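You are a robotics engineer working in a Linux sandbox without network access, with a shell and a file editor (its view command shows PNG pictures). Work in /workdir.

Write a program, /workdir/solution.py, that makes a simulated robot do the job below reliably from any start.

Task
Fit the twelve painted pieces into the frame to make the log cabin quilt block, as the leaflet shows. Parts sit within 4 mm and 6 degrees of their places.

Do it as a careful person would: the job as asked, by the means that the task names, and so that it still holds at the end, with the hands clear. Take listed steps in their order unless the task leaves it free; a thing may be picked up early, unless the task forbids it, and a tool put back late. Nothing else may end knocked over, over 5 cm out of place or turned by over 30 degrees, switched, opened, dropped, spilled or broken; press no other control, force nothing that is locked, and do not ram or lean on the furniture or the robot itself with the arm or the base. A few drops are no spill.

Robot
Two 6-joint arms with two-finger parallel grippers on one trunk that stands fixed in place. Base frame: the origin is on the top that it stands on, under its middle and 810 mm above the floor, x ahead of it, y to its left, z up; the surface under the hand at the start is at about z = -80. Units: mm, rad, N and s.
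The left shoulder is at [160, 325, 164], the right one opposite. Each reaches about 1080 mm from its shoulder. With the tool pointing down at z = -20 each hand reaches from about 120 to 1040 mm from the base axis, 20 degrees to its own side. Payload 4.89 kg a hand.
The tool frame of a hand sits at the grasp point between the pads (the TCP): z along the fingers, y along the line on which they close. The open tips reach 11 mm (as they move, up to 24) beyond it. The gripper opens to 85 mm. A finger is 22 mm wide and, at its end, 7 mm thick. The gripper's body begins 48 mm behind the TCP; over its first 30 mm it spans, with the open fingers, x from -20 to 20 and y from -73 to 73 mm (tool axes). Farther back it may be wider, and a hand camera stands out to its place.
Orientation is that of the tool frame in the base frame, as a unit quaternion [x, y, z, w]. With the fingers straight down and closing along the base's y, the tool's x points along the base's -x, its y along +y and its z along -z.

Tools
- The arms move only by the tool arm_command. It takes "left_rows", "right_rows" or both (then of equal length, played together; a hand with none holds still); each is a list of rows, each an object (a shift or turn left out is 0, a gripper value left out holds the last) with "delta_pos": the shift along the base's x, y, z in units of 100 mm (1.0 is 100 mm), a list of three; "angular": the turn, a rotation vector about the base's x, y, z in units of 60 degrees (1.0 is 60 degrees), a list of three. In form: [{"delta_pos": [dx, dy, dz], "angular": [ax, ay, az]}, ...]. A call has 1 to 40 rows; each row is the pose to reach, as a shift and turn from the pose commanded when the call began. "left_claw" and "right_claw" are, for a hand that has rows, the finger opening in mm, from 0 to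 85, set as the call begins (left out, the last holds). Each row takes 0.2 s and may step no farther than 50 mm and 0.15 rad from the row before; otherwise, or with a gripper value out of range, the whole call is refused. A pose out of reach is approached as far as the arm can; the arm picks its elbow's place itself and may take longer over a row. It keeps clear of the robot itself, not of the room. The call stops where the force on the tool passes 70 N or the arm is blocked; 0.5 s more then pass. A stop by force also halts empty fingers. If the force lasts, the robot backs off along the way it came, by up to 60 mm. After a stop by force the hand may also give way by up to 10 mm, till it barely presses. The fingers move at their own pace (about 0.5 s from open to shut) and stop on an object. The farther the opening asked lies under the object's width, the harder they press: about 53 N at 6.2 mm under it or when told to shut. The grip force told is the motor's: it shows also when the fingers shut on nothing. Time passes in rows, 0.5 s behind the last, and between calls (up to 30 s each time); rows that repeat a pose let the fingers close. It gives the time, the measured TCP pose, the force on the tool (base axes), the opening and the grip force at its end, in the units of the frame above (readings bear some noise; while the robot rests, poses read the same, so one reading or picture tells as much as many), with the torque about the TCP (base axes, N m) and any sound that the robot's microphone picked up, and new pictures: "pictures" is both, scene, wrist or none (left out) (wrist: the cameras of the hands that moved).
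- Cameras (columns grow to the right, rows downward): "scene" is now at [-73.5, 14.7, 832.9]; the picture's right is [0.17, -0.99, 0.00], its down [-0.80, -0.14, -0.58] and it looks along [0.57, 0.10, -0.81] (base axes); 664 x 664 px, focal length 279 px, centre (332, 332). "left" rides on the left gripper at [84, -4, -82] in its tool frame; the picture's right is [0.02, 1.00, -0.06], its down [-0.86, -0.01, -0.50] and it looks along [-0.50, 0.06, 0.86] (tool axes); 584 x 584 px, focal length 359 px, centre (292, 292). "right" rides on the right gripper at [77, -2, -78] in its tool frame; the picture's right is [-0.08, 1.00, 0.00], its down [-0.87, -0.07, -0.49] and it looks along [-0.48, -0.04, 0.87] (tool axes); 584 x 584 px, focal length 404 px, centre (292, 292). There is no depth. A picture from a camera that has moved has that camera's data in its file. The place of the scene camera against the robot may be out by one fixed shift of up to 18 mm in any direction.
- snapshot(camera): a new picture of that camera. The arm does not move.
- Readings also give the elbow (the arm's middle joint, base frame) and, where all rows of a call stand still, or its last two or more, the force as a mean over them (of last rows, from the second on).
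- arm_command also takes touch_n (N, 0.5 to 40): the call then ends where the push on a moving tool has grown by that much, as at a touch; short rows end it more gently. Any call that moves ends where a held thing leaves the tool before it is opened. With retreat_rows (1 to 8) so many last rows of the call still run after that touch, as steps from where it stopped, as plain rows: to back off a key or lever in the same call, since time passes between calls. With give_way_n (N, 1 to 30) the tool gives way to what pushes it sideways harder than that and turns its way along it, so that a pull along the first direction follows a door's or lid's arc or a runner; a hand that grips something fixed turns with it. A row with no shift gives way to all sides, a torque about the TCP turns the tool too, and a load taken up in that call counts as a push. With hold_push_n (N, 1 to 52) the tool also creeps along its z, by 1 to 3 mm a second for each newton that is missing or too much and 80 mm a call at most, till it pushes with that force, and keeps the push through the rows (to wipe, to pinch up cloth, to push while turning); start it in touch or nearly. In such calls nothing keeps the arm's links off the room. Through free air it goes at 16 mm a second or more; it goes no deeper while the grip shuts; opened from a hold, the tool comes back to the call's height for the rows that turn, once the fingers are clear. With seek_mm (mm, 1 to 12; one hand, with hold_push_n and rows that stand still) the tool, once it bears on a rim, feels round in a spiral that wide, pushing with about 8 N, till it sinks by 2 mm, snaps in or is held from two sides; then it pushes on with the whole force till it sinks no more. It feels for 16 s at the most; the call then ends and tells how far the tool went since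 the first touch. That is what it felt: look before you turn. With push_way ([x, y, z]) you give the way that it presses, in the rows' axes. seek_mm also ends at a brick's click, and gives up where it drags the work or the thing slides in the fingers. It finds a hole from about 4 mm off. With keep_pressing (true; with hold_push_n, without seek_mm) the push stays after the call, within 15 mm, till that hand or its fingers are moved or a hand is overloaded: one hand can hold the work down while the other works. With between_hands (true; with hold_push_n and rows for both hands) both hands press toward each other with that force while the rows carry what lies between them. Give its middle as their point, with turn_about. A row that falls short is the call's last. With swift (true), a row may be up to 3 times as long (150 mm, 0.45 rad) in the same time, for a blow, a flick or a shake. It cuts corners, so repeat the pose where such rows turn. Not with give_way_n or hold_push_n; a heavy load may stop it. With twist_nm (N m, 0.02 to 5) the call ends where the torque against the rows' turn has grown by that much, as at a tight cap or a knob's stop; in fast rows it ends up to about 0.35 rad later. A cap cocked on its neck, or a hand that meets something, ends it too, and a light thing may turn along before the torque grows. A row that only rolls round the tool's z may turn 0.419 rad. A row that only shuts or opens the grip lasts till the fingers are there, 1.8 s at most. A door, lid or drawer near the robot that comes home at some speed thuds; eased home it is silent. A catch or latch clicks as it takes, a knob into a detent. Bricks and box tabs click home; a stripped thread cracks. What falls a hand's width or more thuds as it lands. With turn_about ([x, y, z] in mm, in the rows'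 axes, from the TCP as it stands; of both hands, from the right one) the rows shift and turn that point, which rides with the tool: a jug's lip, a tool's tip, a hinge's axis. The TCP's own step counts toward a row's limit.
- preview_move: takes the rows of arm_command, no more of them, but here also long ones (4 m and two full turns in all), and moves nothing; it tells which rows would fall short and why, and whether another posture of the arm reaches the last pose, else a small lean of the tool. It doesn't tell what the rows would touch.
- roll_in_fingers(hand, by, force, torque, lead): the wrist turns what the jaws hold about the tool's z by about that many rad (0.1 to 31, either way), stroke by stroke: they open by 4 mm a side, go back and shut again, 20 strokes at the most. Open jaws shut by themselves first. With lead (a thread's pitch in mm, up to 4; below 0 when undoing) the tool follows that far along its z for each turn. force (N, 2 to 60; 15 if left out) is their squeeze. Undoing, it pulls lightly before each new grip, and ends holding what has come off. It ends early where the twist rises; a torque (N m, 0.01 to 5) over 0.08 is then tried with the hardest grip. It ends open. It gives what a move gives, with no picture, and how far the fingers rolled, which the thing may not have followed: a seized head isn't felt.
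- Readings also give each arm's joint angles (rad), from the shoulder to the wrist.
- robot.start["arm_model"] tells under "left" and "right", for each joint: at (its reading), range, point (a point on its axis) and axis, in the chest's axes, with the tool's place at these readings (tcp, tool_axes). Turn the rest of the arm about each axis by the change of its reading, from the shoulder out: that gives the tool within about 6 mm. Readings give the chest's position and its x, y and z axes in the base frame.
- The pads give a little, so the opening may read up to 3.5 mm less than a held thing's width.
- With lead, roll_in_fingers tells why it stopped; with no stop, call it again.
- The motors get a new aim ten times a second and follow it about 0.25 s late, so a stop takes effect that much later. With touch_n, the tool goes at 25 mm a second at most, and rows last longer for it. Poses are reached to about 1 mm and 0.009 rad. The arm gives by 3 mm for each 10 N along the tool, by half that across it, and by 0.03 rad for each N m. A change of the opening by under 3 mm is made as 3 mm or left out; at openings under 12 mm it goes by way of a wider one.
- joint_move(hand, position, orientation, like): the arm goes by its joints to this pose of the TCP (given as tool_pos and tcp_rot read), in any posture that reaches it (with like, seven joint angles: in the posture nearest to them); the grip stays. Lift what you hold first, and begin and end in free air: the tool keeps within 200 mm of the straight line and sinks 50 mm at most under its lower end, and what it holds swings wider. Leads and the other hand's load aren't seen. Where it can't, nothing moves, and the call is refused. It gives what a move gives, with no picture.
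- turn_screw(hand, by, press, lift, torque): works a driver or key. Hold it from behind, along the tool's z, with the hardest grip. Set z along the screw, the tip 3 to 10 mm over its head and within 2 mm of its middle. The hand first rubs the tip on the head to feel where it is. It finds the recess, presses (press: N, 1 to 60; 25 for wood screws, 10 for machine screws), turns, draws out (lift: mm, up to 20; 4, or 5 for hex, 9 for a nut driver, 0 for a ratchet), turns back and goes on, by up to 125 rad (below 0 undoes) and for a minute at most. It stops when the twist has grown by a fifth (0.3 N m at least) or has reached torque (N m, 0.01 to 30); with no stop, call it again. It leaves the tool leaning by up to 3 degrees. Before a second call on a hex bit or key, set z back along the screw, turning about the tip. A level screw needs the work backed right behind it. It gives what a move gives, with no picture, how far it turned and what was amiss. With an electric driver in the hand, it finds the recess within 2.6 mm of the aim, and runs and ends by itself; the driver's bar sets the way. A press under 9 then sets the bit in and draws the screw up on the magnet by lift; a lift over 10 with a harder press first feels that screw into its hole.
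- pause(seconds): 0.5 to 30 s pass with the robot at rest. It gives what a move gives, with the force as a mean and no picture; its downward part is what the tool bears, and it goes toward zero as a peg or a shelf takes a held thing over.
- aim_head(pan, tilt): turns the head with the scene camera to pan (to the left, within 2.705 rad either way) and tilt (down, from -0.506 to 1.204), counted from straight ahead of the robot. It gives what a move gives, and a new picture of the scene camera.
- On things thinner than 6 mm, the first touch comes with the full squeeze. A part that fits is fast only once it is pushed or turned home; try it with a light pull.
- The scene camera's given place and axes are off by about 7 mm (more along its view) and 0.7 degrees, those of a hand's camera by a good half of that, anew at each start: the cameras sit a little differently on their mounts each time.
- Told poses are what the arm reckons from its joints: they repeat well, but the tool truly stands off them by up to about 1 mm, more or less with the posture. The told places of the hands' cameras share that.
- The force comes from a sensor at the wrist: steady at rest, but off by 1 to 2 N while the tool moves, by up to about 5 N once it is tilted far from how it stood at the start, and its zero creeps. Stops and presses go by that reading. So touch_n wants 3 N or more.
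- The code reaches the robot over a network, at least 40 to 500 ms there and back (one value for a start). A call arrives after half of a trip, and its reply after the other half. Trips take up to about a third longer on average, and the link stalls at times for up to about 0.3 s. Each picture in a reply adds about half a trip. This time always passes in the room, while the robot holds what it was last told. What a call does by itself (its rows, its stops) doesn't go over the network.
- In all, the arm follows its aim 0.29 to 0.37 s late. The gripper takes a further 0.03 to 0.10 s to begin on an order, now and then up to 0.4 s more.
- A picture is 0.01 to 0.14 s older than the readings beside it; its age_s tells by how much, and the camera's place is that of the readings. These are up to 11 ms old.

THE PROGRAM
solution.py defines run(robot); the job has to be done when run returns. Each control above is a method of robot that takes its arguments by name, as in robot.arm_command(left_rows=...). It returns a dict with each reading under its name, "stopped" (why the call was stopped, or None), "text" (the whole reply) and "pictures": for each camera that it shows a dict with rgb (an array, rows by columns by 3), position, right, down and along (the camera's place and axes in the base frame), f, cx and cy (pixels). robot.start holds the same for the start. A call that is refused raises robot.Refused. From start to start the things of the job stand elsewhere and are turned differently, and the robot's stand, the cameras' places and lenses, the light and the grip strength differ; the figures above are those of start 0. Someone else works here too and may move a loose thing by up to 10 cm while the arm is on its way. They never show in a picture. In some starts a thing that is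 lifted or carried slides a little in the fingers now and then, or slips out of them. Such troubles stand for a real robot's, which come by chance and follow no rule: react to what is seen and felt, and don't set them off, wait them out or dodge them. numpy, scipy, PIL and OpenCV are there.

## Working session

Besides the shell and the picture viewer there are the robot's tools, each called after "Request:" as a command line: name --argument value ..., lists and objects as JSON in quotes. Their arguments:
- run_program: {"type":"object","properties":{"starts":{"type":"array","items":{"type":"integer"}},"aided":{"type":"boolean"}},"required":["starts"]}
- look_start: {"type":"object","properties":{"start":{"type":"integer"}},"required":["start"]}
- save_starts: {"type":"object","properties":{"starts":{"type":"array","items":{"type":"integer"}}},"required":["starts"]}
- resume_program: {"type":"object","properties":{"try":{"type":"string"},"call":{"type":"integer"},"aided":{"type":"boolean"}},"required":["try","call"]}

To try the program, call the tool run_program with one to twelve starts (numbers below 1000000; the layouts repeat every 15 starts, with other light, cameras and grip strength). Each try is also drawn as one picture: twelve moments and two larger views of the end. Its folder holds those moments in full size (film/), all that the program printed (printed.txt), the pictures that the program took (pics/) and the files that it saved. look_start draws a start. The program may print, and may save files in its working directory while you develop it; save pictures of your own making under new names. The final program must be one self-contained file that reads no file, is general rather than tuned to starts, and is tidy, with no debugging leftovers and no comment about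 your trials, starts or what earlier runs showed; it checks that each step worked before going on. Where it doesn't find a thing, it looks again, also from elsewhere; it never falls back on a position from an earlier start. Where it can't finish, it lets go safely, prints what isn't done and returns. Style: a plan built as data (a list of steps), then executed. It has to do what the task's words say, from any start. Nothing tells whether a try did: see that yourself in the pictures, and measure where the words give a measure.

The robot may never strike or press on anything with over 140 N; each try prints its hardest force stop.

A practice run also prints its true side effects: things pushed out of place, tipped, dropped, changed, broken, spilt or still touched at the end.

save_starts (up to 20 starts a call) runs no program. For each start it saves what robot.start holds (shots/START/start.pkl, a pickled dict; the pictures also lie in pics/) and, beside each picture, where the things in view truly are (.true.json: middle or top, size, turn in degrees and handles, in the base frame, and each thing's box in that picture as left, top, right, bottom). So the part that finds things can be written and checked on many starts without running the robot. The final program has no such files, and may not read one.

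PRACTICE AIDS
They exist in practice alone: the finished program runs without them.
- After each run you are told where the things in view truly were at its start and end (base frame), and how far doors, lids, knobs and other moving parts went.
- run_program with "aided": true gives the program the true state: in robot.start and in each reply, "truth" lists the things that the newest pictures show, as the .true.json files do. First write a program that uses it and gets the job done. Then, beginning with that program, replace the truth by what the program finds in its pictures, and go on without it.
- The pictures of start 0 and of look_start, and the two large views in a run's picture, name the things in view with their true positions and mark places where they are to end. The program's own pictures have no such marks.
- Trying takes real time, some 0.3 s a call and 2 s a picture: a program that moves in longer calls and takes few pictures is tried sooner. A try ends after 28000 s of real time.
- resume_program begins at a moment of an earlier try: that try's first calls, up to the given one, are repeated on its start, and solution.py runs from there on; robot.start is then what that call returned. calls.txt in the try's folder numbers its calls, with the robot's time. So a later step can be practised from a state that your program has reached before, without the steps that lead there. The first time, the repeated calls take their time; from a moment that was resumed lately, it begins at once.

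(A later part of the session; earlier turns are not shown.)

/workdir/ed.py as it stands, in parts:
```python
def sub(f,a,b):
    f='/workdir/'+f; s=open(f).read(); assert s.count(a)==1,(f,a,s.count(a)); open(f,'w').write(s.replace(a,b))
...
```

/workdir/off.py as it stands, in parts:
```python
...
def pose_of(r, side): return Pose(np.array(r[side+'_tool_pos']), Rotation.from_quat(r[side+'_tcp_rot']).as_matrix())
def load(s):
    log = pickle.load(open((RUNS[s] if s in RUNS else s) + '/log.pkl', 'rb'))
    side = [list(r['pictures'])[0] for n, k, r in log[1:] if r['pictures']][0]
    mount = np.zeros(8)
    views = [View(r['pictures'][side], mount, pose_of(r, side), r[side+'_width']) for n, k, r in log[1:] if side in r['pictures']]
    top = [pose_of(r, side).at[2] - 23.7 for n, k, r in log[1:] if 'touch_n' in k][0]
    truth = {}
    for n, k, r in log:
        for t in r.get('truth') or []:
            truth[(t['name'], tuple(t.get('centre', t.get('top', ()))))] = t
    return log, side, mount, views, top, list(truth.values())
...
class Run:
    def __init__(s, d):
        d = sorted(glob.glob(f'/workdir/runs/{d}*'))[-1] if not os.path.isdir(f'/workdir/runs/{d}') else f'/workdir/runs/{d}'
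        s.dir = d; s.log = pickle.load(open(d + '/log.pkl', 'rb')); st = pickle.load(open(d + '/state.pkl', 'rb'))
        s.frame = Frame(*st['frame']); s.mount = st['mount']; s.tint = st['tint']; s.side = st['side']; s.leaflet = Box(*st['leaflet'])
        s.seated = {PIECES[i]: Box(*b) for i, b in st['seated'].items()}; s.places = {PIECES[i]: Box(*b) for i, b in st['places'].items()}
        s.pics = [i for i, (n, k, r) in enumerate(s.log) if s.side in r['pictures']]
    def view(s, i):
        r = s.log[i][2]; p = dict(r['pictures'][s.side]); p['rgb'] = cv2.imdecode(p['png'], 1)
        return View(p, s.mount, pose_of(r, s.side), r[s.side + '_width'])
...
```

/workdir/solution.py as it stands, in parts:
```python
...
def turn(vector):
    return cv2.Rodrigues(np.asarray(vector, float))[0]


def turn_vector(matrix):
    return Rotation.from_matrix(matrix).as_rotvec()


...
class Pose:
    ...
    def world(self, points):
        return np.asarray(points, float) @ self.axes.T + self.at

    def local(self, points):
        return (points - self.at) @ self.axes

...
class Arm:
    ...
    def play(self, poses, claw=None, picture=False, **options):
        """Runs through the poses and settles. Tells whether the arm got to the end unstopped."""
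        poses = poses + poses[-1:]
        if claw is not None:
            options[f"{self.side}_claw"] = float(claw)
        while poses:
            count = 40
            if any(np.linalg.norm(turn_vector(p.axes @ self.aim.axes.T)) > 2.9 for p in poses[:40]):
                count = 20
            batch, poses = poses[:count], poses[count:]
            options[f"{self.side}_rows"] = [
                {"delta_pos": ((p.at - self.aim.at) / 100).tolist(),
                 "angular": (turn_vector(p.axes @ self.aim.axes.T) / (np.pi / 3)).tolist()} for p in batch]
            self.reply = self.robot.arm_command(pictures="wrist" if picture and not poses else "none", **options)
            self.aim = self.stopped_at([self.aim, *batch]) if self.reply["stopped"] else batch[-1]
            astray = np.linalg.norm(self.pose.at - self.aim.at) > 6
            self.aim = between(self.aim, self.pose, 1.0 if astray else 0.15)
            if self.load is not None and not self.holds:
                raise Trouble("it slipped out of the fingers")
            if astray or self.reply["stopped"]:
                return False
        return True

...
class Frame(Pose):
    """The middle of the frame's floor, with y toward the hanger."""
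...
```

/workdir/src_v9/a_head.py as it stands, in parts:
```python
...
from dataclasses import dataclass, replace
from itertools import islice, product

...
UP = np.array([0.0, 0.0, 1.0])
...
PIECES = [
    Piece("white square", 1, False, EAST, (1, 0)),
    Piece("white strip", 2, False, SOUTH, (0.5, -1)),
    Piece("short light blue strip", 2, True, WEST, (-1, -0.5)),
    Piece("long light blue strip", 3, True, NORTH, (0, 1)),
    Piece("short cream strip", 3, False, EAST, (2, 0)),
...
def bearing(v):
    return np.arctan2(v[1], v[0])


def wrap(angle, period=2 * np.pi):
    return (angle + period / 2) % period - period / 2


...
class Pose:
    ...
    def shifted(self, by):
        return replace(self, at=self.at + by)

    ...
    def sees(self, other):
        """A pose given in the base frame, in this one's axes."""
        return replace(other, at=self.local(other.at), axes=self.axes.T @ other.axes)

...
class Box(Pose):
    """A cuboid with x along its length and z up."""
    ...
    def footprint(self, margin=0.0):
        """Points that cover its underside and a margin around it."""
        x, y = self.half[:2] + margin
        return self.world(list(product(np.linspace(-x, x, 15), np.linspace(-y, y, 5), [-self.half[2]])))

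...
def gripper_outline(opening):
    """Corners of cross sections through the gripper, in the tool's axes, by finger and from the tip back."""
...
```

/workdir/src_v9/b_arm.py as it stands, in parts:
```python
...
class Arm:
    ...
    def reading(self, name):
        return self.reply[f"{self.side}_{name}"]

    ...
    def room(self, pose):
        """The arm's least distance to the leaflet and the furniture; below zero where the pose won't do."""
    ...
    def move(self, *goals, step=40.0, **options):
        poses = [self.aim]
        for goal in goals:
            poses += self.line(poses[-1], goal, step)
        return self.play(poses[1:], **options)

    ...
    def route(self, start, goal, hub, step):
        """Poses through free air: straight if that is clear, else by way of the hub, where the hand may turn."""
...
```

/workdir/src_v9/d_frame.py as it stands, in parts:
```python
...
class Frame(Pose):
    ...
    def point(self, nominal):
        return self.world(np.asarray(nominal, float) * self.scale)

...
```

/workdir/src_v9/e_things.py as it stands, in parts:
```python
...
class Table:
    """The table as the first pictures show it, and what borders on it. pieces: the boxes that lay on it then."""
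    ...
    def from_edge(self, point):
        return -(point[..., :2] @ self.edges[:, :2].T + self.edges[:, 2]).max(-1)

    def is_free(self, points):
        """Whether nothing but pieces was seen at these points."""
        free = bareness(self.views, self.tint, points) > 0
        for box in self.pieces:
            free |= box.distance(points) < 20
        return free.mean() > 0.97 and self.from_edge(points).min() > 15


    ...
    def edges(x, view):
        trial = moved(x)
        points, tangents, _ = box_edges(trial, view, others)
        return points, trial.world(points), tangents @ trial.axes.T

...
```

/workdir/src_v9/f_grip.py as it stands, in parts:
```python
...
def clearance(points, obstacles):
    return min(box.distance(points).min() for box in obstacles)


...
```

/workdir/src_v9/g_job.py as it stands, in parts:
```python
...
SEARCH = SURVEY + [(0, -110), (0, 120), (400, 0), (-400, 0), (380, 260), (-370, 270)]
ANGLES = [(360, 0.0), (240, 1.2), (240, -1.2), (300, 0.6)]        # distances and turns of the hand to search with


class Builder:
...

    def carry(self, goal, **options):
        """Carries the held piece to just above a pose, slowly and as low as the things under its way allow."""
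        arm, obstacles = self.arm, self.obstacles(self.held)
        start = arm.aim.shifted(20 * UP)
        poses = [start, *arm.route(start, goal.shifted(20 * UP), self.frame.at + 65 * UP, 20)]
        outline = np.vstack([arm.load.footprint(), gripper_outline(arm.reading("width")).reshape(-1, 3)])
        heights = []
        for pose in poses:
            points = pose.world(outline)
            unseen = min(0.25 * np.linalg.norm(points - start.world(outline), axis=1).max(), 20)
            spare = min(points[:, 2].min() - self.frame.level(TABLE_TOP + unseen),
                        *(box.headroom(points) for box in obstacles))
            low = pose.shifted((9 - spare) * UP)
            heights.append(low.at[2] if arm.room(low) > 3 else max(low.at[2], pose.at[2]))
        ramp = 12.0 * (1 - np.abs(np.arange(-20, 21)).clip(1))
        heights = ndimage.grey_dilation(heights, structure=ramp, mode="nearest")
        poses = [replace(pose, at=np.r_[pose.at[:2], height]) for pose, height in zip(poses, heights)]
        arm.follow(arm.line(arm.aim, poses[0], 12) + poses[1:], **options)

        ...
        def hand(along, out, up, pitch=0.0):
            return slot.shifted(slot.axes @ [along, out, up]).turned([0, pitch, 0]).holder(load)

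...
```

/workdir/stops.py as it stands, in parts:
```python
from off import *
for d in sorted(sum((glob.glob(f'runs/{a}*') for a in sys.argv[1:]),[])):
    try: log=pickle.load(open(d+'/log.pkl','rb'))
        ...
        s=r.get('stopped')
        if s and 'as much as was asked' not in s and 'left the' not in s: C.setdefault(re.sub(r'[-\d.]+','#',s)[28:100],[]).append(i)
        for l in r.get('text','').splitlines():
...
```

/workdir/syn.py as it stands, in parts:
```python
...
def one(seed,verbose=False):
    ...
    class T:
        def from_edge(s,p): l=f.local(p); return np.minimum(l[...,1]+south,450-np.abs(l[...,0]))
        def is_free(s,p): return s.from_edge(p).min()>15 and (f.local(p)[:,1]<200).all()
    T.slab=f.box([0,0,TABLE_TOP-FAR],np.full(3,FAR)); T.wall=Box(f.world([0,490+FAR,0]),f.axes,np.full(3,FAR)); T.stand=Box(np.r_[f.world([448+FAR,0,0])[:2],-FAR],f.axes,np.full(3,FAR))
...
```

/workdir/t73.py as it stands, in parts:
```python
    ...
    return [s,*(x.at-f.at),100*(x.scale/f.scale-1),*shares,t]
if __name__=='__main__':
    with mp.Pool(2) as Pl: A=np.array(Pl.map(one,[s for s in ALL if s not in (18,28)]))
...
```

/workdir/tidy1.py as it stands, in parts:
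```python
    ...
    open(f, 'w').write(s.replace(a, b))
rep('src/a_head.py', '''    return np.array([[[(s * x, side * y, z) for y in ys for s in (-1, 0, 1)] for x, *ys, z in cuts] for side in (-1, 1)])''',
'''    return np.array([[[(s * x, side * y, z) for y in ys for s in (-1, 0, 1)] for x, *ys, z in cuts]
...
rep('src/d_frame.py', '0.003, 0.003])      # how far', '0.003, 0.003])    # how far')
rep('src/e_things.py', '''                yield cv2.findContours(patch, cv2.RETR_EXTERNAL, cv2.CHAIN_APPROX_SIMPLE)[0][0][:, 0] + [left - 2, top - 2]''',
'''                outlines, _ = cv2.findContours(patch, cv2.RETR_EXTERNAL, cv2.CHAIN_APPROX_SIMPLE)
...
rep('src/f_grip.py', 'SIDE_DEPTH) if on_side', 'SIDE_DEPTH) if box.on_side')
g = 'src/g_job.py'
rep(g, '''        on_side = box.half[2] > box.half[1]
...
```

View /workdir/v/a.png

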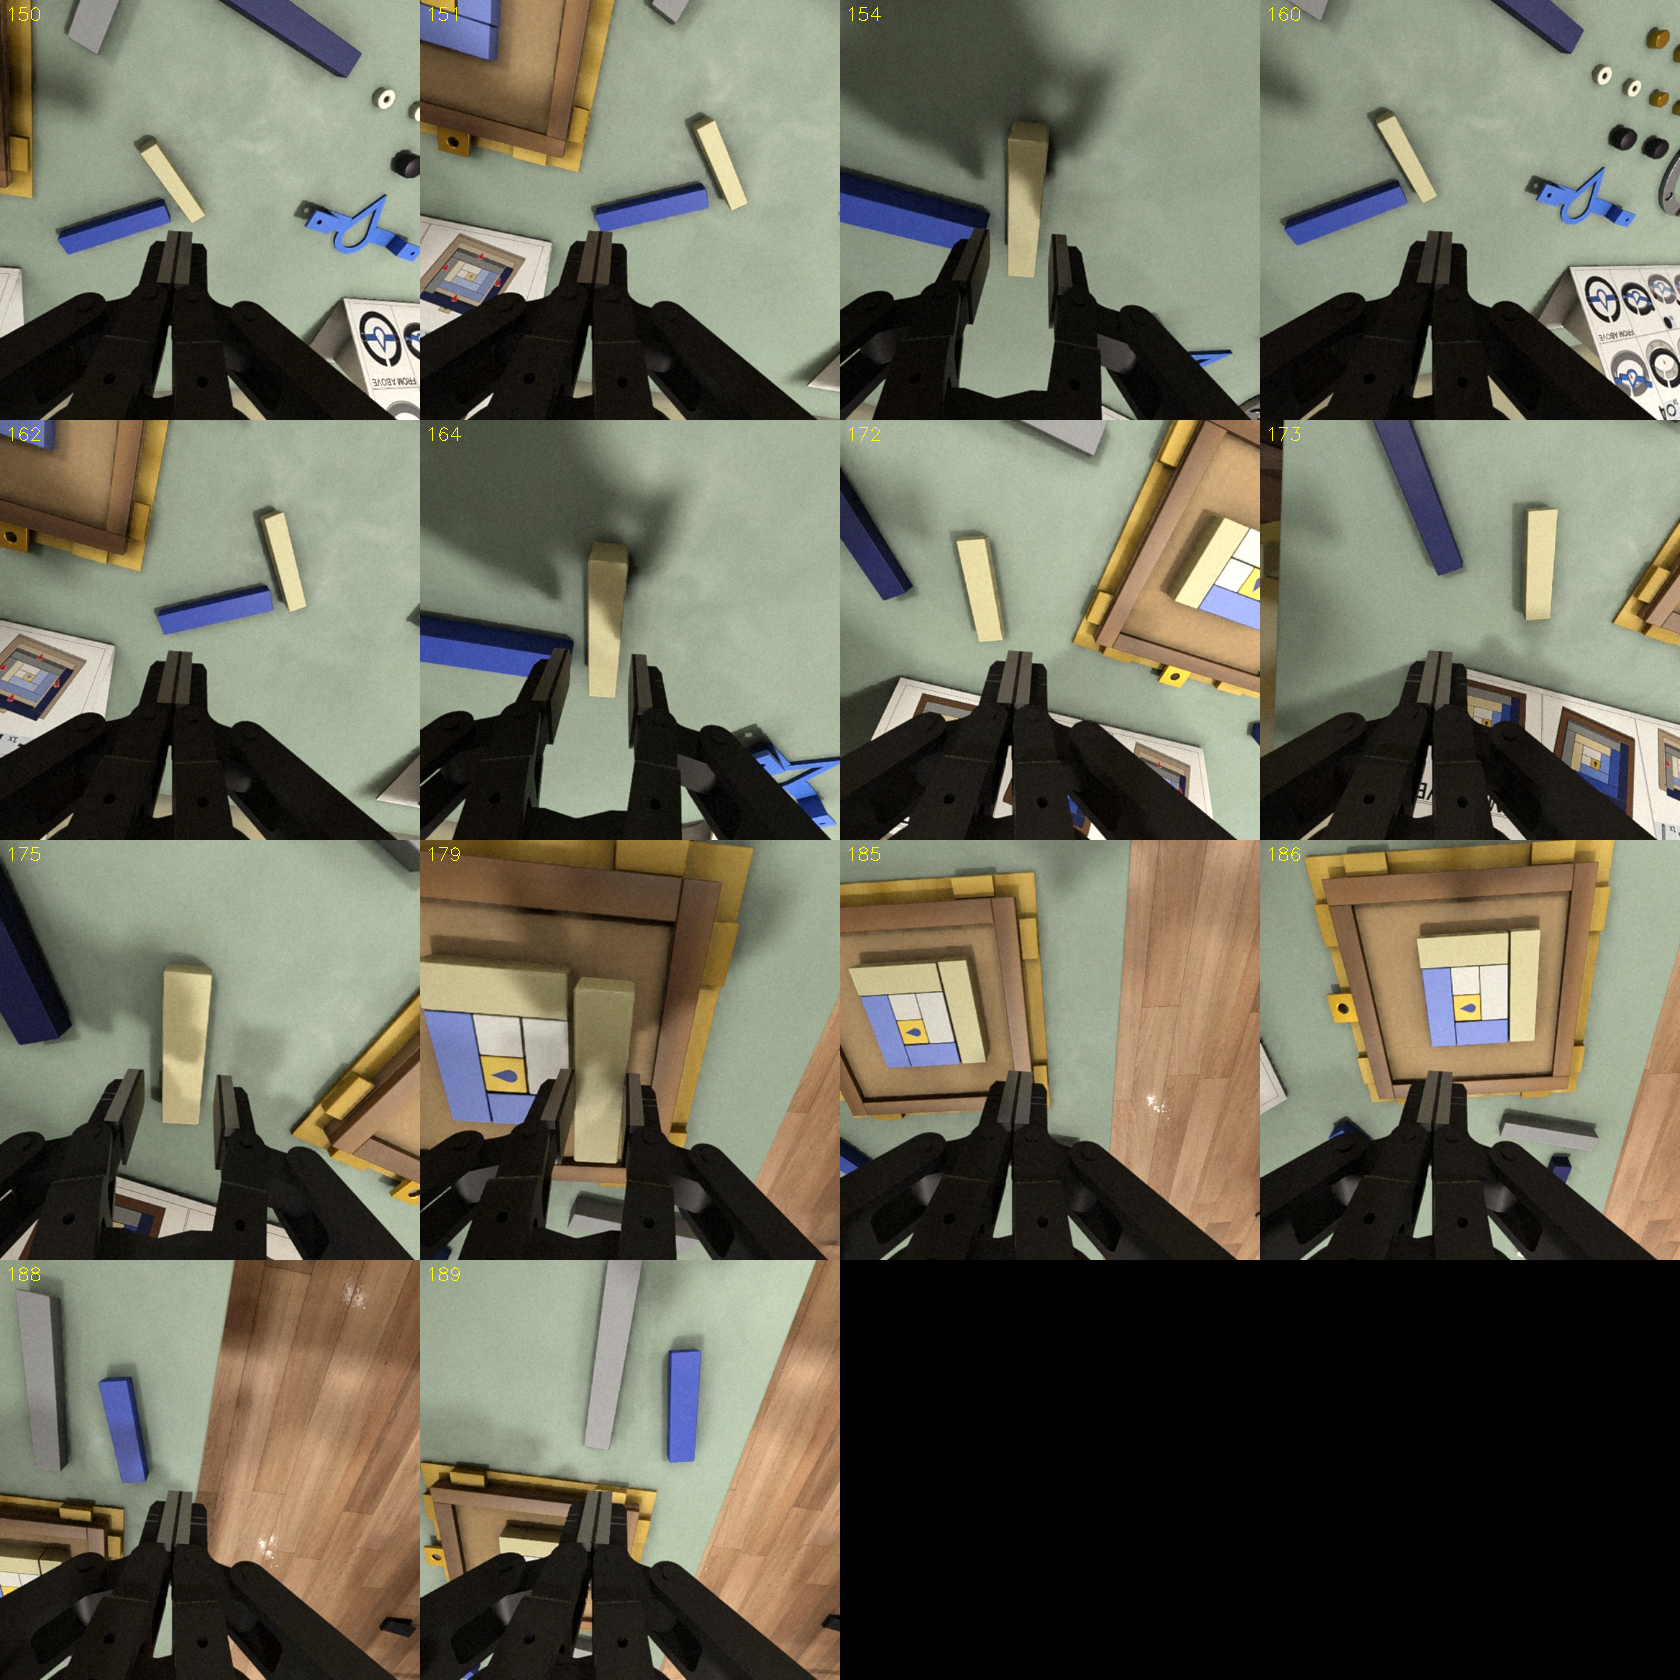

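```bash
cd /workdir && cat > upics.py <<'E'
import glob,json,numpy as np,cv2,sys
d,a,b=sys.argv[1],int(sys.argv[2]),int(sys.argv[3])
T={int(l.split()[0]):l.split()[1] for l in open(f'runs/{d}/calls.txt') if l.split()[0].isdigit()}
ims=[]
for f in sorted(glob.glob(f'/workdir/runs/{d}/pics/*.json')):
    J=json.load(open(f)); n=int(f.split('/')[-1][:3])
    if a<=n<=b:
        print(n,np.round(J.get('position')),T.get(n))
        im=cv2.imread(f[:-4]+'png'); im=np.clip(im*(235/np.percentile(im,99.5)),0,255).astype(np.uint8); im=cv2.resize(im,(400,400)); cv2.putText(im,str(n),(5,20),0,.6,(0,255,255)); ims.append(im)
print({k:v for k,v in T.items() if a<=k<=b})
ims=ims[:12]
while len(ims)%4: ims.append(ims[0]*0)
cv2.imwrite('v/a.png',np.vstack([np.hstack(ims[i:i+4]) for i in range(0,len(ims),4)]))
E
python3 upics.py 033_start20007 189 207
```

```text
189 [ 475. -260.  177.] 519.8
191 [ 461. -210.   78.] 525.4
194 [ 536. -208.   84.] 534.9
198 [ 512. -170.  213.] 552.7
199 [ 543. -293.  213.] 554.6
201 [ 500. -158.   78.] 559.5
204 [ 549. -167.   78.] 570.3
207 [608. -87. 208.] 578.5
{189: '519.8', 190: '523.2', 191: '525.4', 192: '529.8', 193: '531.7', 194: '534.9', 195: '536.7', 196: '542.8', 197: '545.0', 198: '552.7', 199: '554.6', 200: '557.6', 201: '559.5', 202: '564.8', 203: '566.7', 204: '570.3', 205: '572.3', 206: '576.4', 207: '578.5'}
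```

View /workdir/v/a.png

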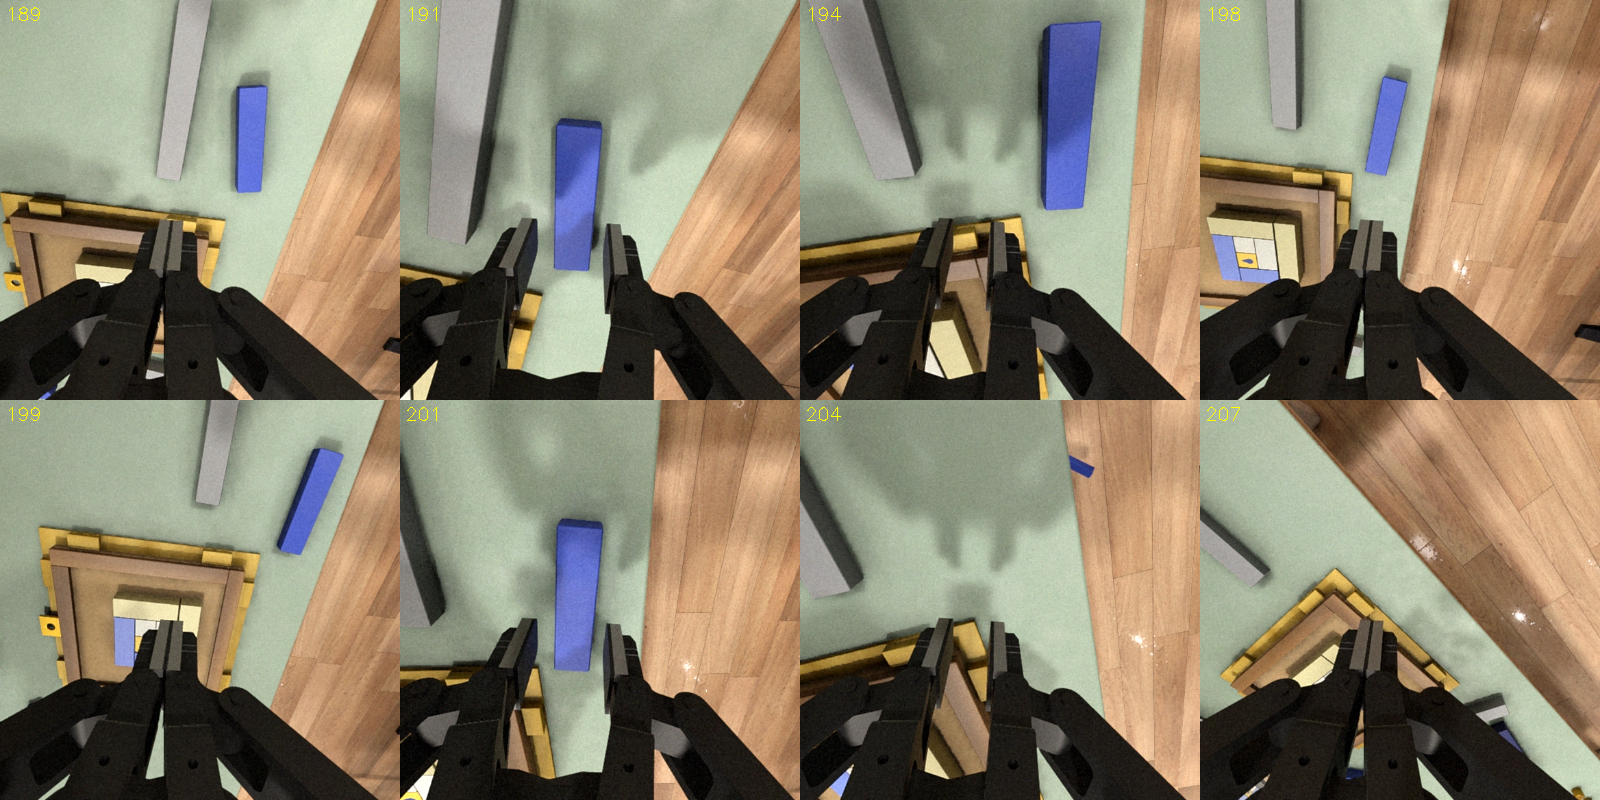

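```bash
cd /workdir; md5sum solution.py; grep -h "^SQUEEZE" runs/*/solution.py | sort | uniq -c; for r in 014 015 016 017 018 019 020 021 026; do echo $r $(grep -h "^SQUEEZE\|^GRIP_DEPTH" $(ls -d runs/$r*/solution.py | head -1) | cut -c1-18); done; cat > t79.py <<'E'
from off import *
import multiprocessing as mp
def one(d):
    try: log=pickle.load(open(d+'/log.pkl','rb')); st=pickle.load(open(d+'/state.pkl','rb'))
    except Exception: return []
    side=st['side']; f=Frame(*st['frame']); out=[]
    for i,(n,k,r) in enumerate(log):
        if 'left the' not in (r.get('stopped') or ''): continue
        if side+'_claw' in k: continue
        j=max([q for q in range(i) if side+'_claw' in log[q][1]],default=None)
        if j is None: continue
        tip=pose_of(log[j][2],side).world([0,0,23.7])
        pre=[t for q in range(max(j-4,0),j) for t in log[q][2].get('truth') or [] if t['name'].startswith('painted')]
        if not pre: continue
        t0=min(pre,key=lambda t:np.linalg.norm(t['centre']-tip))
        if np.linalg.norm(t0['centre']-tip)>70: continue
        old=[np.array(t['centre']) for q in range(j) for t in log[q][2].get('truth') or [] if t['name']==t0['name'] and abs(t['size'][0]-t0['size'][0])<6 and np.linalg.norm(np.subtract(t['centre'],t0['centre']))>4]
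        post=[t for q in range(i+1,min(i+14,len(log))) for t in log[q][2].get('truth') or [] if t['name']==t0['name'] and abs(t['size'][0]-t0['size'][0])<6 and all(np.linalg.norm(t['centre']-o)>4 for o in old)]
        if not post: out.append(f'{d[5:]} {i} LOST'); continue
        t1=post[0]; p0=pose_of(log[i-1][2],side); p1=pose_of(r,side); load=pose_of(log[j][2],side).local(np.array(t0['centre']))
        path=[p0]+[Pose(p0.at+100*np.array(x['delta_pos']),turn(np.array(x['angular'])*np.pi/3)@p0.axes) for x in k[side+'_rows']]
        m=int(np.argmin([np.linalg.norm(p.at-p1.at)+50*np.linalg.norm(turn_vector(p.axes@p1.axes.T)) for p in path]))
        P=np.vstack([np.linspace(a.world(load),b.world(load),8) for a,b in zip(path[:m+1],path[1:m+1]+[p1])])
        dist=np.linalg.norm((P-t1['centre'])[:,:2],axis=1)
        out.append(f"{d[5:]:15s}{i:4d} n{round(t0['size'][0]/24/f.scale)} sq {log[j][2][side+'_width']-log[j][1][side+'_claw']:.1f} F {log[j][2][side+'_finger_force']:.0f} off-path {dist.min():3.0f} height {f.local(p1.world(load))[2]+4:3.0f} tilt {t0['tilt']}->{t1['tilt']} in-hand {p1.local(np.array(t1['centre']))[:2].round()}")
    return out
if __name__=='__main__':
    with mp.Pool(2) as Pl:
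        for o in Pl.imap(one,sorted(sum((glob.glob(f'runs/{a}*') for a in sys.argv[1:]),[]))):
            for l in o: print(l)
E
python3 t79.py 01 02 03
```

```text
919abb21419c700014fcefd50324c8f5  solution.py
      6 SQUEEZE = 3.2           # how much less than its width they are told to close to
      6 SQUEEZE = 4.2           # how much less than its width they are told to close to
     52 SQUEEZE = 4.2           # they close to this much under its width: a firm hold, with little to fling a piece that slips
     41 SQUEEZE = 4.2       # they close to this much under its width: a firm hold, with little to fling a piece that slips
014 GRIP_DEPTH = 4.3 SQUEEZE = 3.2
015 GRIP_DEPTH = 11.5 SQUEEZE = 4.2
016 GRIP_DEPTH = 11.5 SQUEEZE = 4.2
017 GRIP_DEPTH = 4.3 SQUEEZE = 4.2
018 GRIP_DEPTH = 4.3 SQUEEZE = 4.2
019 GRIP_DEPTH = 4.3 SQUEEZE = 4.2
020 GRIP_DEPTH = 4.3 SQUEEZE = 4.2
021 GRIP_DEPTH = 4.3 SQUEEZE = 4.2
026 GRIP_DEPTH = 4.3 SQUEEZE = 4.2
013_start28      88 n3 sq 22.8 F 93 off-path  28 height  39 tilt 0->20 in-hand [46. 56.]
014_start24     104 n3 sq 3.2 F 25 off-path   4 height  48 tilt 0->180 in-hand [-3.  3.]
014_start24     136 n4 sq 3.2 F 24 off-path   2 height  48 tilt 0->0 in-hand [-1.  3.]
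014_start24     145 n4 sq 5.3 F 37 off-path   5 height  61 tilt 0->0 in-hand [ 20. -19.]
014_start24     261 n6 sq 3.2 F 24 off-path   5 height  48 tilt 0->90 in-hand [28. 17.]
014_start28     234 n7 sq 3.4 F 20 off-path   2 height  46 tilt 0->17 in-hand [-38.  19.]
014_start28     243 n7 sq 2.3 F 14 off-path   1 height  49 tilt 17->17 in-hand [-8. -2.]
015_start24      25 n1 sq 4.2 F 30 off-path 636 height  64 tilt 11->90 in-hand [-643.  379.]
016_start24      25 n3 sq 4.2 F 30 off-path   1 height  48 tilt 0->0 in-hand [ 3. -1.]
016_start24     150 n3 sq 4.2 F 30 off-path   3 height  50 tilt 0->0 in-hand [-42.   3.]
016_start24     163 n3 sq 4.2 F 29 off-path  11 height  49 tilt 0->0 in-hand [42. 11.]
016_start24     211 n3 sq 4.2 F 35 off-path   6 height  49 tilt 0->0 in-hand [45.  5.]
016_start24     217 n3 sq 4.2 F 31 off-path   3 height  49 tilt 0->6 in-hand [-13.  -3.]
016_start28      83 n3 sq 4.0 F 28 off-path  90 height  14 tilt 0->1 in-hand [  0. -90.]
016_start28     257 n3 sq 4.4 F 28 off-path   0 height  49 tilt 0->0 in-hand [37. -0.]
016_start28     270 n3 sq 4.0 F 28 off-path   3 height  48 tilt 0->6 in-hand [-7. 12.]
017_start16     273 n6 sq 4.2 F 29 off-path   1 height  39 tilt 0->0 in-hand [26. 26.]
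017_start17      84 n3 sq 4.4 F 18 off-path   9 height  30 tilt 0->90 in-hand [-23.  36.]
017_start17     269 n6 sq 4.0 F 18 off-path   3 height  42 tilt 0->0 in-hand [  1. -53.]
017_start26      67 n2 sq 4.2 F 22 off-path   9 height  29 tilt 0->180 in-hand [4. 8.]
017_start26     225 n5 sq 4.2 F 22 off-path  45 height  30 tilt 0->180 in-hand [  1. -46.]
017_start26     254 n5 sq 4.2 F 23 off-path   9 height  36 tilt 0->0 in-hand [-19.  60.]
019_start30     188 n6 sq 2.8 F 14 off-path   1 height  10 tilt 0->0 in-hand [-1. -2.]
019_start31     126 n4 sq 4.4 F 18 off-path  17 height  40 tilt 0->180 in-hand [13. 12.]
019_start36     176 n6 sq 4.1 F 26 off-path   4 height  37 tilt 0->16 in-hand [ 40. -20.]
019_start36     223 n7 sq 4.1 F 27 off-path  46 height  37 tilt 0->159 in-hand [-35. -39.]
019_start37      68 n3 sq 4.1 F 18 off-path   2 height  29 tilt 0->24 in-hand [ 44. -23.]
019_start39     136 n5 sq 4.2 F 47 off-path   0 height  21 tilt 0->0 in-hand [-40. -12.]
019_start39     230 n7 sq 4.2 F 46 off-path  14 height  41 tilt 0->90 in-hand [-27.   8.]
019_start42      39 n2 sq 4.0 F 37 off-path   4 height  41 tilt 0->27 in-hand [ 36. -29.]
019_start42     160 n4 sq 4.0 F 38 off-path  17 height  41 tilt 0->90 in-hand [-47.   3.]
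019_start42     191 n4 sq 4.0 F 37 off-path   9 height  41 tilt 0->180 in-hand [5. 6.]
019_start42     298 n7 sq 4.0 F 37 off-path  10 height  41 tilt 0->0 in-hand [-37.  60.]
019_start44      60 n2 sq 4.0 F 20 off-path   3 height  28 tilt 0->0 in-hand [-6. 51.]
019_start44     134 n4 sq 4.0 F 20 off-path  19 height  39 tilt 0->0 in-hand [-36.   1.]
019_start44     205 n5 sq 4.0 F 20 off-path   4 height  40 tilt 0->0 in-hand [-11.  29.]
020_start32      39 n2 sq 4.0 F 26 off-path   3 height  31 tilt 0->0 in-hand [ 15. -30.]
020_start32     127 n4 sq 4.0 F 27 off-path   6 height  41 tilt 0->9 in-hand [-23. -20.]
020_start32     261 n7 sq 4.0 F 27 off-path   0 height  30 tilt 0->0 in-hand [-68.  23.]
020_start33      85 n3 sq 4.5 F 18 off-path  22 height  37 tilt 0->0 in-hand [-28.  63.]
020_start33      94 n3 sq 4.5 F 18 off-path   1 height  37 tilt 0->0 in-hand [ -0. -32.]
020_start33     165 n5 sq 4.5 F 18 off-path   1 height  38 tilt 0->0 in-hand [-55. -23.]
020_start33     215 n6 sq 4.5 F 18 off-path   4 height  38 tilt 0->55 in-hand [23. -5.]
020_start40     207 n7 sq 2.6 F 18 off-path   4 height  10 tilt 0->0 in-hand [-1. -4.]
020_start43     131 n4 sq 4.1 F 32 off-path   3 height  40 tilt 0->0 in-hand [-12.  24.]
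020_start43     169 n5 sq 4.1 F 32 off-path   6 height  39 tilt 0->0 in-hand [-44.  -3.]
021_start32      27 n1 sq 4.0 F 27 off-path   1 height  24 tilt 0->0 in-hand [2. 1.]
021_start32      38 n2 sq 4.0 F 27 off-path   5 height  31 tilt 0->0 in-hand [ 19. -28.]
021_start32      86 n3 sq 4.4 F 26 off-path   7 height  41 tilt 0->0 in-hand [67. 14.]
021_start32      95 n3 sq 4.4 F 27 off-path  10 height  30 tilt 0->0 in-hand [ 9. 17.]
021_start32     118 n3 sq 4.0 F 27 off-path   6 height  30 tilt 0->180 in-hand [-16.  86.]
021_start32     153 n4 sq 4.0 F 26 off-path   2 height  30 tilt 0->0 in-hand [ -4. -42.]
021_start32     162 n4 sq 4.0 F 27 off-path   1 height  28 tilt 0->0 in-hand [ -3. -10.]
021_start32     171 n4 sq 4.0 F 27 off-path  20 height  30 tilt 0->13 in-hand [ -6. -59.]
021_start32     242 n5 sq 4.4 F 28 off-path   1 height  30 tilt 0->0 in-hand [-44. -15.]
021_start45     113 n4 sq 5.0 F 19 off-path   1 height  28 tilt 0->0 in-hand [ 12. -44.]
021_start45     136 n4 sq 3.8 F 18 off-path   5 height  38 tilt 0->90 in-hand [-4. -4.]
021_start45     156 n4 sq 3.8 F 18 off-path   3 height  26 tilt 0->0 in-hand [-11. -27.]
021_start45     194 n5 sq 4.2 F 18 off-path   1 height  38 tilt 0->0 in-hand [ 8. 23.]
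021_start47      39 n2 sq 4.0 F 19 off-path   5 height  30 tilt 0->0 in-hand [ 21. -31.]
021_start47     122 n4 sq 4.4 F 18 off-path   1 height  43 tilt 0->0 in-hand [-22. -18.]
021_start47     228 n7 sq 4.0 F 19 off-path   6 height  31 tilt 0->0 in-hand [-37.  -6.]
026_start56      39 n2 sq 4.2 F 18 off-path   2 height  29 tilt 0->0 in-hand [ 28. -32.]
026_start56     117 n3 sq 4.2 F 17 off-path   2 height  40 tilt 0->14 in-hand [ 31. -25.]
026_start57      53 n2 sq 4.0 F 24 off-path   1 height  28 tilt 0->0 in-hand [-11.  12.]
026_start58     140 n5 sq 4.0 F 22 off-path   2 height  17 tilt 0->0 in-hand [ 0. -4.]
026_start59      40 n2 sq 4.2 F 20 off-path   3 height  29 tilt 0->11 in-hand [ -4. -45.]
026_start59     101 n3 sq 4.2 F 20 off-path   1 height  40 tilt 0->0 in-hand [-1. 31.]
026_start59     170 n5 sq 4.2 F 20 off-path  36 height  31 tilt 0->180 in-hand [ 28. -72.]
026_start68      59 n2 sq 3.8 F 24 off-path  19 height  28 tilt 0->180 in-hand [-25.  -9.]
026_start68     106 n3 sq 4.1 F 24 off-path  16 height  39 tilt 0->83 in-hand [-29.  31.]
027_start85     105 n4 sq 4.3 F 23 off-path   6 height  22 tilt 0->0 in-hand [-5.  4.]
027_start85     128 n4 sq 4.3 F 23 off-path   1 height  28 tilt 0->0 in-hand [38. 22.]
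031_start103     69 n3 sq 4.2 F 18 off-path  25 height  28 tilt 0->90 in-hand [ 30. -14.]
031_start103    126 n4 sq 3.9 F 18 off-path  10 height  29 tilt 0->9 in-hand [-35. -15.]
031_start103    145 n4 sq 3.9 F 18 off-path  17 height  40 tilt 0->19 in-hand [-30.  12.]
031_start103    214 n5 sq 3.9 F 18 off-path   2 height  24 tilt 0->28 in-hand [ 1. -3.]
031_start103    268 n6 sq 3.9 F 19 off-path  19 height  40 tilt 0->18 in-hand [23. 31.]
031_start103    307 n7 sq 3.9 F 18 off-path   2 height  39 tilt 0->90 in-hand [-5. -1.]
031_start103    326 n7 sq 3.9 F 18 off-path   0 height  29 tilt 0->0 in-hand [-41. -19.]
031_start103    335 n7 sq 3.9 F 18 off-path   7 height  40 tilt 0->0 in-hand [-35.  -3.]
031_start103    354 n7 sq 3.9 F 18 off-path   6 height  39 tilt 0->43 in-hand [-1.  5.]
031_start109    126 n4 sq 4.3 F 17 off-path  41 height  29 tilt 0->180 in-hand [43. 31.]
031_start109    192 n6 sq 4.3 F 16 off-path   1 height  40 tilt 0->0 in-hand [ 3. 32.]
031_start109    225 n7 sq 4.3 F 16 off-path   6 height  21 tilt 0->0 in-hand [0. 6.]
031_start109    234 n7 sq 4.3 F 16 off-path   6 height  40 tilt 0->21 in-hand [-36.  33.]
031_start114     50 n2 sq 4.2 F 20 off-path   1 height  29 tilt 0->180 in-hand [  7. -35.]
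031_start114     59 n2 sq 4.2 F 20 off-path   1 height  29 tilt 180->0 in-hand [  5. -31.]
031_start114     68 n2 sq 4.2 F 21 off-path   4 height  40 tilt 0->0 in-hand [ 29. -32.]
031_start114    119 n3 sq 4.2 F 21 off-path   8 height  40 tilt 0->90 in-hand [ -3. -53.]
031_start116     53 n2 sq 4.3 F 41 off-path  13 height  40 tilt 0->90 in-hand [28.  6.]
031_start116     72 n2 sq 4.3 F 41 off-path  28 height  29 tilt 0->180 in-hand [ 33. -22.]
031_start116    130 n3 sq 4.3 F 41 off-path   4 height  40 tilt 0->12 in-hand [ 18. -65.]
031_start116    189 n4 sq 4.3 F 41 off-path   4 height  40 tilt 0->0 in-hand [ 24. -30.]
031_start116    245 n6 sq 4.3 F 42 off-path  15 height  40 tilt 0->2 in-hand [ 40. -21.]
```

```bash
cd /workdir && cat > t80.py <<'E'
from off import *
import multiprocessing as mp
cv2.setNumThreads(1)
D=['021_start45','021_start46','021_start47','021_start48','021_start49','021_start50','021_start51','021_start52','021_start53','021_start54','021_start55','019_start41','019_start42','020_start43','019_start44','031_start102','026_start57']
def one(d):
    R=Run(d); h=pickle.load(open(f'runs/{d}/state.pkl','rb'))['history']; P={}
    for j in sorted(h):
        for i,b in h[j]['places'].items(): P.setdefault(i,Box(*b))
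    T=Table(R.frame,[R.view(p) for p in R.pics[2:9]],R.tint,[])
    near=[(PIECES[i].units,round(T.from_edge(b.at)),R.frame.local(b.at)[:2].round().tolist(),round(np.degrees(wrap(bearing(R.frame.sees(b).axes[:,0]),np.pi)))) for i,b in sorted(P.items()) if T.from_edge(b.at)<62]
    return d,int(d.split('start')[1])%15,[round(T.from_edge(R.frame.world([x,-100,0]))+100) for x in (-300,0,300)],near
with mp.Pool(2) as Pl:
    for r in Pl.imap(one,D): print(*r)
E
python3 t80.py; grep -h -A3 "dragged" runs/*/debug.txt | grep -v "frame moved" | cut -c1-150 | head -50
```

```text
021_start45 0 [198, 198, 198] [(4, 38, [184.0, -160.0], 9), (6, 24, [43.0, -174.0], 0)]
021_start46 1 [196, 197, 196] [(4, 46, [54.0, -151.0], 22), (4, 61, [192.0, -136.0], -54), (5, 42, [-248.0, -154.0], -4)]
021_start47 2 [195, 196, 198] [(4, 54, [232.0, -144.0], 29), (5, 60, [-384.0, -133.0], -3)]
021_start48 3 [195, 197, 197] [(4, 57, [208.0, -140.0], -13), (5, 39, [-101.0, -157.0], 10)]
021_start49 4 [196, 197, 198] [(3, 40, [55.0, -158.0], 25), (4, 61, [294.0, -138.0], -3)]
021_start50 5 [197, 197, 197] [(1, 57, [177.0, -140.0], 29), (2, 28, [90.0, -169.0], 52)]
021_start51 6 [197, 197, 198] [(2, 49, [33.0, -148.0], -9), (4, 34, [-116.0, -163.0], -13), (6, 37, [145.0, -161.0], 9)]
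021_start52 7 [197, 197, 198] [(1, 32, [29.0, -166.0], 44), (4, 43, [249.0, -155.0], 21)]
021_start53 8 [196, 196, 196] [(2, 36, [-128.0, -160.0], 21), (4, 29, [35.0, -167.0], -24), (6, 56, [235.0, -141.0], 21)]
021_start54 9 [196, 197, 197] [(2, 37, [57.0, -160.0], 15)]
021_start55 10 [196, 197, 196] [(1, 31, [116.0, -166.0], -49), (2, 43, [56.0, -154.0], 10), (3, 47, [-88.0, -150.0], 73)]
019_start41 11 [195, 196, 197] [(2, 49, [4.0, -147.0], -53), (4, 58, [-296.0, -137.0], 46), (4, 50, [271.0, -147.0], 7), (5, 29, [-159.0, -166.0], -13)]
019_start42 12 [196, 197, 197] [(2, 27, [-103.0, -169.0], 14), (3, 35, [-28.0, -162.0], 74)]
020_start43 13 [196, 197, 197] [(2, 49, [-44.0, -148.0], 62)]
019_start44 14 [197, 198, 198] [(1, 43, [209.0, -155.0], -27), (4, 39, [98.0, -159.0], 41)]
031_start102 12 [196, 197, 197] [(2, 27, [-103.0, -169.0], 14), (3, 35, [-29.0, -161.0], 74)]
026_start57 12 [197, 197, 198] [(2, 28, [-103.0, -169.0], 14), (3, 36, [-29.0, -161.0], 74)]
[399] dragged [-12.     0.08  -0.26]
[401] long navy strip [1.28 1.94 4.58] 0.355 20.3 ['long navy strip']
[405] dragged [-12.     0.09  -0.23]
[407] long navy strip [1.39 1.56 4.43] 0.332 19.0 ['long navy strip']
[411] dragged [-12.     0.07  -0.22]
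[413] long navy strip [1.39 1.52 4.92] 0.332 19.0 ['long navy strip']
[417] dragged [-12.     0.09  -0.26]
[419] long navy strip [1.41 1.11 5.11] 0.306 17.5 ['long navy strip']
[423] dragged [-44.99   0.34  -1.08]
[425] long navy strip [1.49 0.8  4.93] 0.347 19.9 ['long navy strip']
[429] dragged [-12.     0.08  -0.23]
[431] long navy strip [1.3  0.73 4.55] 0.282 16.1 ['long navy strip']
[435] dragged [-12.     0.07  -0.23]
[437] long navy strip [1.2  0.86 4.6 ] 0.312 17.9 ['long navy strip']
[441] dragged [-12.     0.09  -0.27]
[443] long navy strip [1.5  0.76 5.12] 0.317 18.2 ['long navy strip']
[447] dragged [-44.99   0.33  -1.02]
[449] long navy strip [1.58 0.88 5.12] 0.329 18.9 ['long navy strip']
[453] dragged [12.   -0.08 -0.23]
[455] long navy strip [1.22 0.8  4.43] 0.363 20.8 ['long navy strip']
[455] ** Fitting the long navy strip: the fingers can't get at it.
--
[461] dragged [-44.99   0.34  -1.07]
[463] long navy strip [1.69 0.87 5.09] 0.332 19.0 ['long navy strip']
[467] dragged [12.   -0.08 -0.23]
[469] long navy strip [1.3  0.48 4.85] 0.279 16.0 ['long navy strip']
[473] dragged [-44.99   0.31  -1.08]
[475] long navy strip [1.36 0.63 4.67] 0.284 16.2 ['long navy strip']
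[479] dragged [12.   -0.07 -0.23]
[481] long navy strip [1.37 0.69 4.99] 0.314 18.0 ['long navy strip']
[485] dragged [-44.99   0.34  -1.05]
[487] long navy strip [1.65 0.81 5.3 ] 0.351 20.1 ['long navy strip']
[491] dragged [44.99 -0.34 -0.92]
[493] long navy strip [1.6  0.9  5.26] 0.321 18.4 ['long navy strip']
[497] dragged [-44.99   0.29  -0.87]
[499] long navy strip [1.27 0.47 4.71] 0.278 16.0 ['long navy strip']
[503] dragged [12.   -0.07 -0.23]
[505] long navy strip [1.37 0.4  5.05] 0.31 17.8 ['long navy strip']
[509] dragged [-44.99   0.33  -1.05]
[511] long navy strip [1.36 0.93 4.6 ] 0.34 19.5 ['long navy strip']
[511] ** Fitting the long navy strip: the fingers can't get at it.
--
[517] dragged [-44.99   0.33  -1.04]
[518] ** Stopped: the long navy strip won't go into its slot. Not done: fit the long navy strip, check the whole block, take the hand away.
[519] ** RESULT 12 mm [0.5 0.5 0.4 0.9 0.5 0.4 0.9 1.3 1.4 1.1 1.  3.4] deg 0.9 tilts [0, 21, 180] cpu 350 t 1581.4
--
[242] dragged [-14.14 -13.89   2.65]
[244] short blue strip [13.47 13.46  0.  ] 0.001 0.0 ['short blue strip']
[249] == test drop short blue strip [-60.28   1.63  60.59]
--
```

```bash
cd /workdir && python3 - <<'E'
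from ed import *
sub('src/a_head.py','from itertools import islice, product','from itertools import islice, product, takewhile')
sub('src/e_things.py','''    def is_free(self, points):''','''    def inward(self, point):
        """The direction away from the nearest edge."""
        return -self.edges[(self.edges @ [*point[:2], 1]).argmax()] * [1, 1, 0]

    def is_free(self, points):''')
sub('src/g_job.py','''# distances and turns of the hand to search with
''','''# distances and turns of the hand to search with
BRINK = 70.0        # a piece that is dropped this near the table's edge may roll off
''')
sub('src/g_job.py','''    def carry(self, goal, **options):
        """Carries the held piece to just above a pose, slowly and as low as the things under its way allow."""
        arm, obstacles = self.arm, self.obstacles(self.held)
        start = arm.aim.shifted(20 * UP)
        poses = [start, *arm.route(start, goal.shifted(20 * UP), self.frame.at + 65 * UP, 20)]
        outline = np.vstack([arm.load.footprint(), gripper_outline(arm.reading("width")).reshape(-1, 3)])
''','''    def leave_edge(self, outline, obstacles):
        """Draws a piece that was taken near the table's edge inward, as far as there is room, before it is lifted."""
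        arm = self.arm
        middle, skimming = arm.aim.world(arm.load.at), arm.aim.shifted(2 * UP)
        hands = [skimming.shifted(by * self.table.inward(middle))
                 for by in np.arange(6, BRINK - self.table.from_edge(middle), 3)]
        hands = list(takewhile(lambda hand: min(clearance(hand.world(outline), obstacles), arm.room(hand)) > 5, hands))
        if hands:
            arm.move(skimming, hands[-1], step=10)

    def carry(self, goal, **options):
        """Carries the held piece to just above a pose, slowly and as low as the things under its way allow."""
        arm, obstacles = self.arm, self.obstacles(self.held)
        outline = np.vstack([arm.load.footprint(), gripper_outline(arm.reading("width")).reshape(-1, 3)])
        DEBUG('edge', round(self.table.from_edge(arm.aim.world(arm.load.at))))
        self.leave_edge(outline, obstacles)
        DEBUG('edge after', round(self.table.from_edge(arm.aim.world(arm.load.at))))
        start = arm.aim.shifted(20 * UP)
        poses = [start, *arm.route(start, goal.shifted(20 * UP), self.frame.at + 65 * UP, 20)]
''')
E
cat > t81.py <<'E'
import syn2, off
from syn2 import *
for s in range(15):
    E=[]; off.DEBUG=lambda *a: E.append(a[1]) if str(a[0]).startswith('edge') else None
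    r=one(s); print(r[:3],r[4:],[(a,b) for a,b in zip(E[::2],E[1::2]) if a<70])
E
python3 t81.py; grep -n "isn't" runs/033_start20011/printed.txt; python3 - <<'E'
import glob,json,numpy as np
print([(int(f.split('/')[-1][:3]),np.round(json.load(open(f))['position']).astype(int).tolist()) for f in sorted(glob.glob('/workdir/runs/033_start20011/pics/*.json')) if 170<int(f.split('/')[-1][:3])<220])
E
```

```text
1:Fitting the long grey strip: it isn't where it was.
2:Fitting the long grey strip: the frame isn't where it was.
[(177, [773, 630, 178]), (178, [877, 547, 179]), (180, [845, 576, 68]), (184, [729, 386, 78]), (190, [664, 458, 191]), (191, [749, 357, 190]), (193, [718, 782, 178]), (194, [796, 674, 178]), (196, [773, 711, 68]), (199, [642, 480, 78]), (206, [714, 544, 191]), (207, [612, 460, 191]), (208, [654, 354, 188]), (209, [511, 462, 188]), (212, [478, 323, 68]), (215, [416, 338, 189]), (216, [543, 280, 189]), (218, [477, 323, 68])]Traceback (most recent call last):
  File "/workdir/t81.py", line 5, in <module>
    r=one(s); print(r[:3],r[4:],[(a,b) for a,b in zip(E[::2],E[1::2]) if a<70])
  File "/workdir/syn.py", line 55, in one
    elif p not in b.seated: b.advance(p)
                            ~~~~~~~~~^^^
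  File "/workdir/src/g_job.py", line 448, in advance
    elif not any(way(piece, leans) for leans in (STRAIGHT, LEANING) for way in (self.set_aside, self.drag)):
             ~~~^^^^^^^^^^^^^^^^^^^^^^^^^^^^^^^^^^^^^^^^^^^^^^^^^^^^^^^^^^^^^^^^^^^^^^^^^^^^^^^^^^^^^^^^^^^
  File "/workdir/src/g_job.py", line 448, in <genexpr>
    elif not any(way(piece, leans) for leans in (STRAIGHT, LEANING) for way in (self.set_aside, self.drag)):
                 ~~~^^^^^^^^^^^^^^
  File "/workdir/src/g_job.py", line 297, in set_aside
    self.set_down(hand)
    ~~~~~~~~~~~~~^^^^^^
  File "/workdir/src/g_job.py", line 287, in set_down
    self.carry(hand)
    ~~~~~~~~~~^^^^^^
  File "/workdir/src/g_job.py", line 234, in carry
    self.leave_edge(outline, obstacles)
    ~~~~~~~~~~~~~~~^^^^^^^^^^^^^^^^^^^^
  File "/workdir/src/g_job.py", line 223, in leave_edge
    hands = [skimming.shifted(by * self.table.inward(middle))
                                   ^^^^^^^^^^^^^^^^^
AttributeError: 'T' object has no attribute 'inward'
```

```bash
cd /workdir && grep -c "def leave_edge" src/g_job.py && python3 - <<'E'
from ed import *
if 'def inward' not in open('syn.py').read():
    sub('syn.py','''        def is_free(s,p):''','''        def inward(s,p): l=f.local(p); return f.axes[:,1] if l[1]+south<450-abs(l[0]) else -np.sign(l[0])*f.axes[:,0]
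        def is_free(s,p):''')
E
python3 t81.py; python3 upics.py 033_start20011 206 232
```

```text
1
(0, 0, 'ok') ({}, {}) [(59, 68), (37, 67), (23, 68)]
(1, 1, 'ok') ({}, {}) [(46, 46), (62, 68), (43, 70)]
(2, 2, 'ok') ({}, {}) [(69, 69), (54, 63), (64, 67)]
(3, 3, 'ok') ({}, {}) [(57, 69), (40, 64)]
(4, 4, 'ok') ({'NEG follow<travel<pick -1.00': 1}, {}) [(40, 52), (60, 69)]
(5, 5, 'ok') ({}, {}) [(57, 69), (28, 43)]
(6, 6, 'ok') ({}, {}) [(49, 67), (34, 70), (37, 67)]
(7, 7, 'ok') ({'NEG follow<travel<pick -1.00': 1}, {}) [(32, 56), (43, 70)]
(8, 8, 'ok') ({}, {}) [(37, 61), (65, 65), (30, 48), (56, 68)]
(9, 9, 'ok') ({}, {}) [(65, 65), (38, 56)]
(10, 10, 'ok') ({}, {}) [(32, 68), (44, 68), (48, 48)]
(11, 11, 'ok') ({'NEG follow<travel<pick -1.00': 1}, {}) [(51, 51), (60, 69), (51, 69), (31, 67)]
(12, 12, 'ok') ({}, {}) [(28, 55), (36, 36)]
(13, 13, 'ok') ({}, {}) [(49, 49), (66, 66)]
(14, 14, 'ok') ({}, {}) [(42, 66), (39, 45)]
206 [714. 544. 191.] 661.8
207 [612. 460. 191.] 664.8
208 [654. 354. 188.] 667.6
209 [511. 462. 188.] 669.9
212 [478. 323.  68.] 679.4
215 [416. 338. 189.] 688.6
216 [543. 280. 189.] 690.7
218 [477. 323.  68.] 699.4
221 [634. 478.  78.] 707.2
227 [642. 556. 224.] 725.1
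228 [673. 408. 224.] 727.0
229 [444. 438. 189.] 731.3
230 [487. 307. 189.] 733.3
232 [477. 362.  68.] 739.9
{206: '661.8', 207: '664.8', 208: '667.6', 209: '669.9', 210: '672.5', 211: '676.9', 212: '679.4', 213: '682.4', 214: '684.3', 215: '688.6', 216: '690.7', 217: '696.0', 218: '699.4', 219: '702.6', 220: '705.1', 221: '707.2', 222: '709.8', 223: '711.9', 224: '714.3', 225: '719.5', 226: '721.8', 227: '725.1', 228: '727.0', 229: '731.3', 230: '733.3', 231: '736.3', 232: '739.9'}
```

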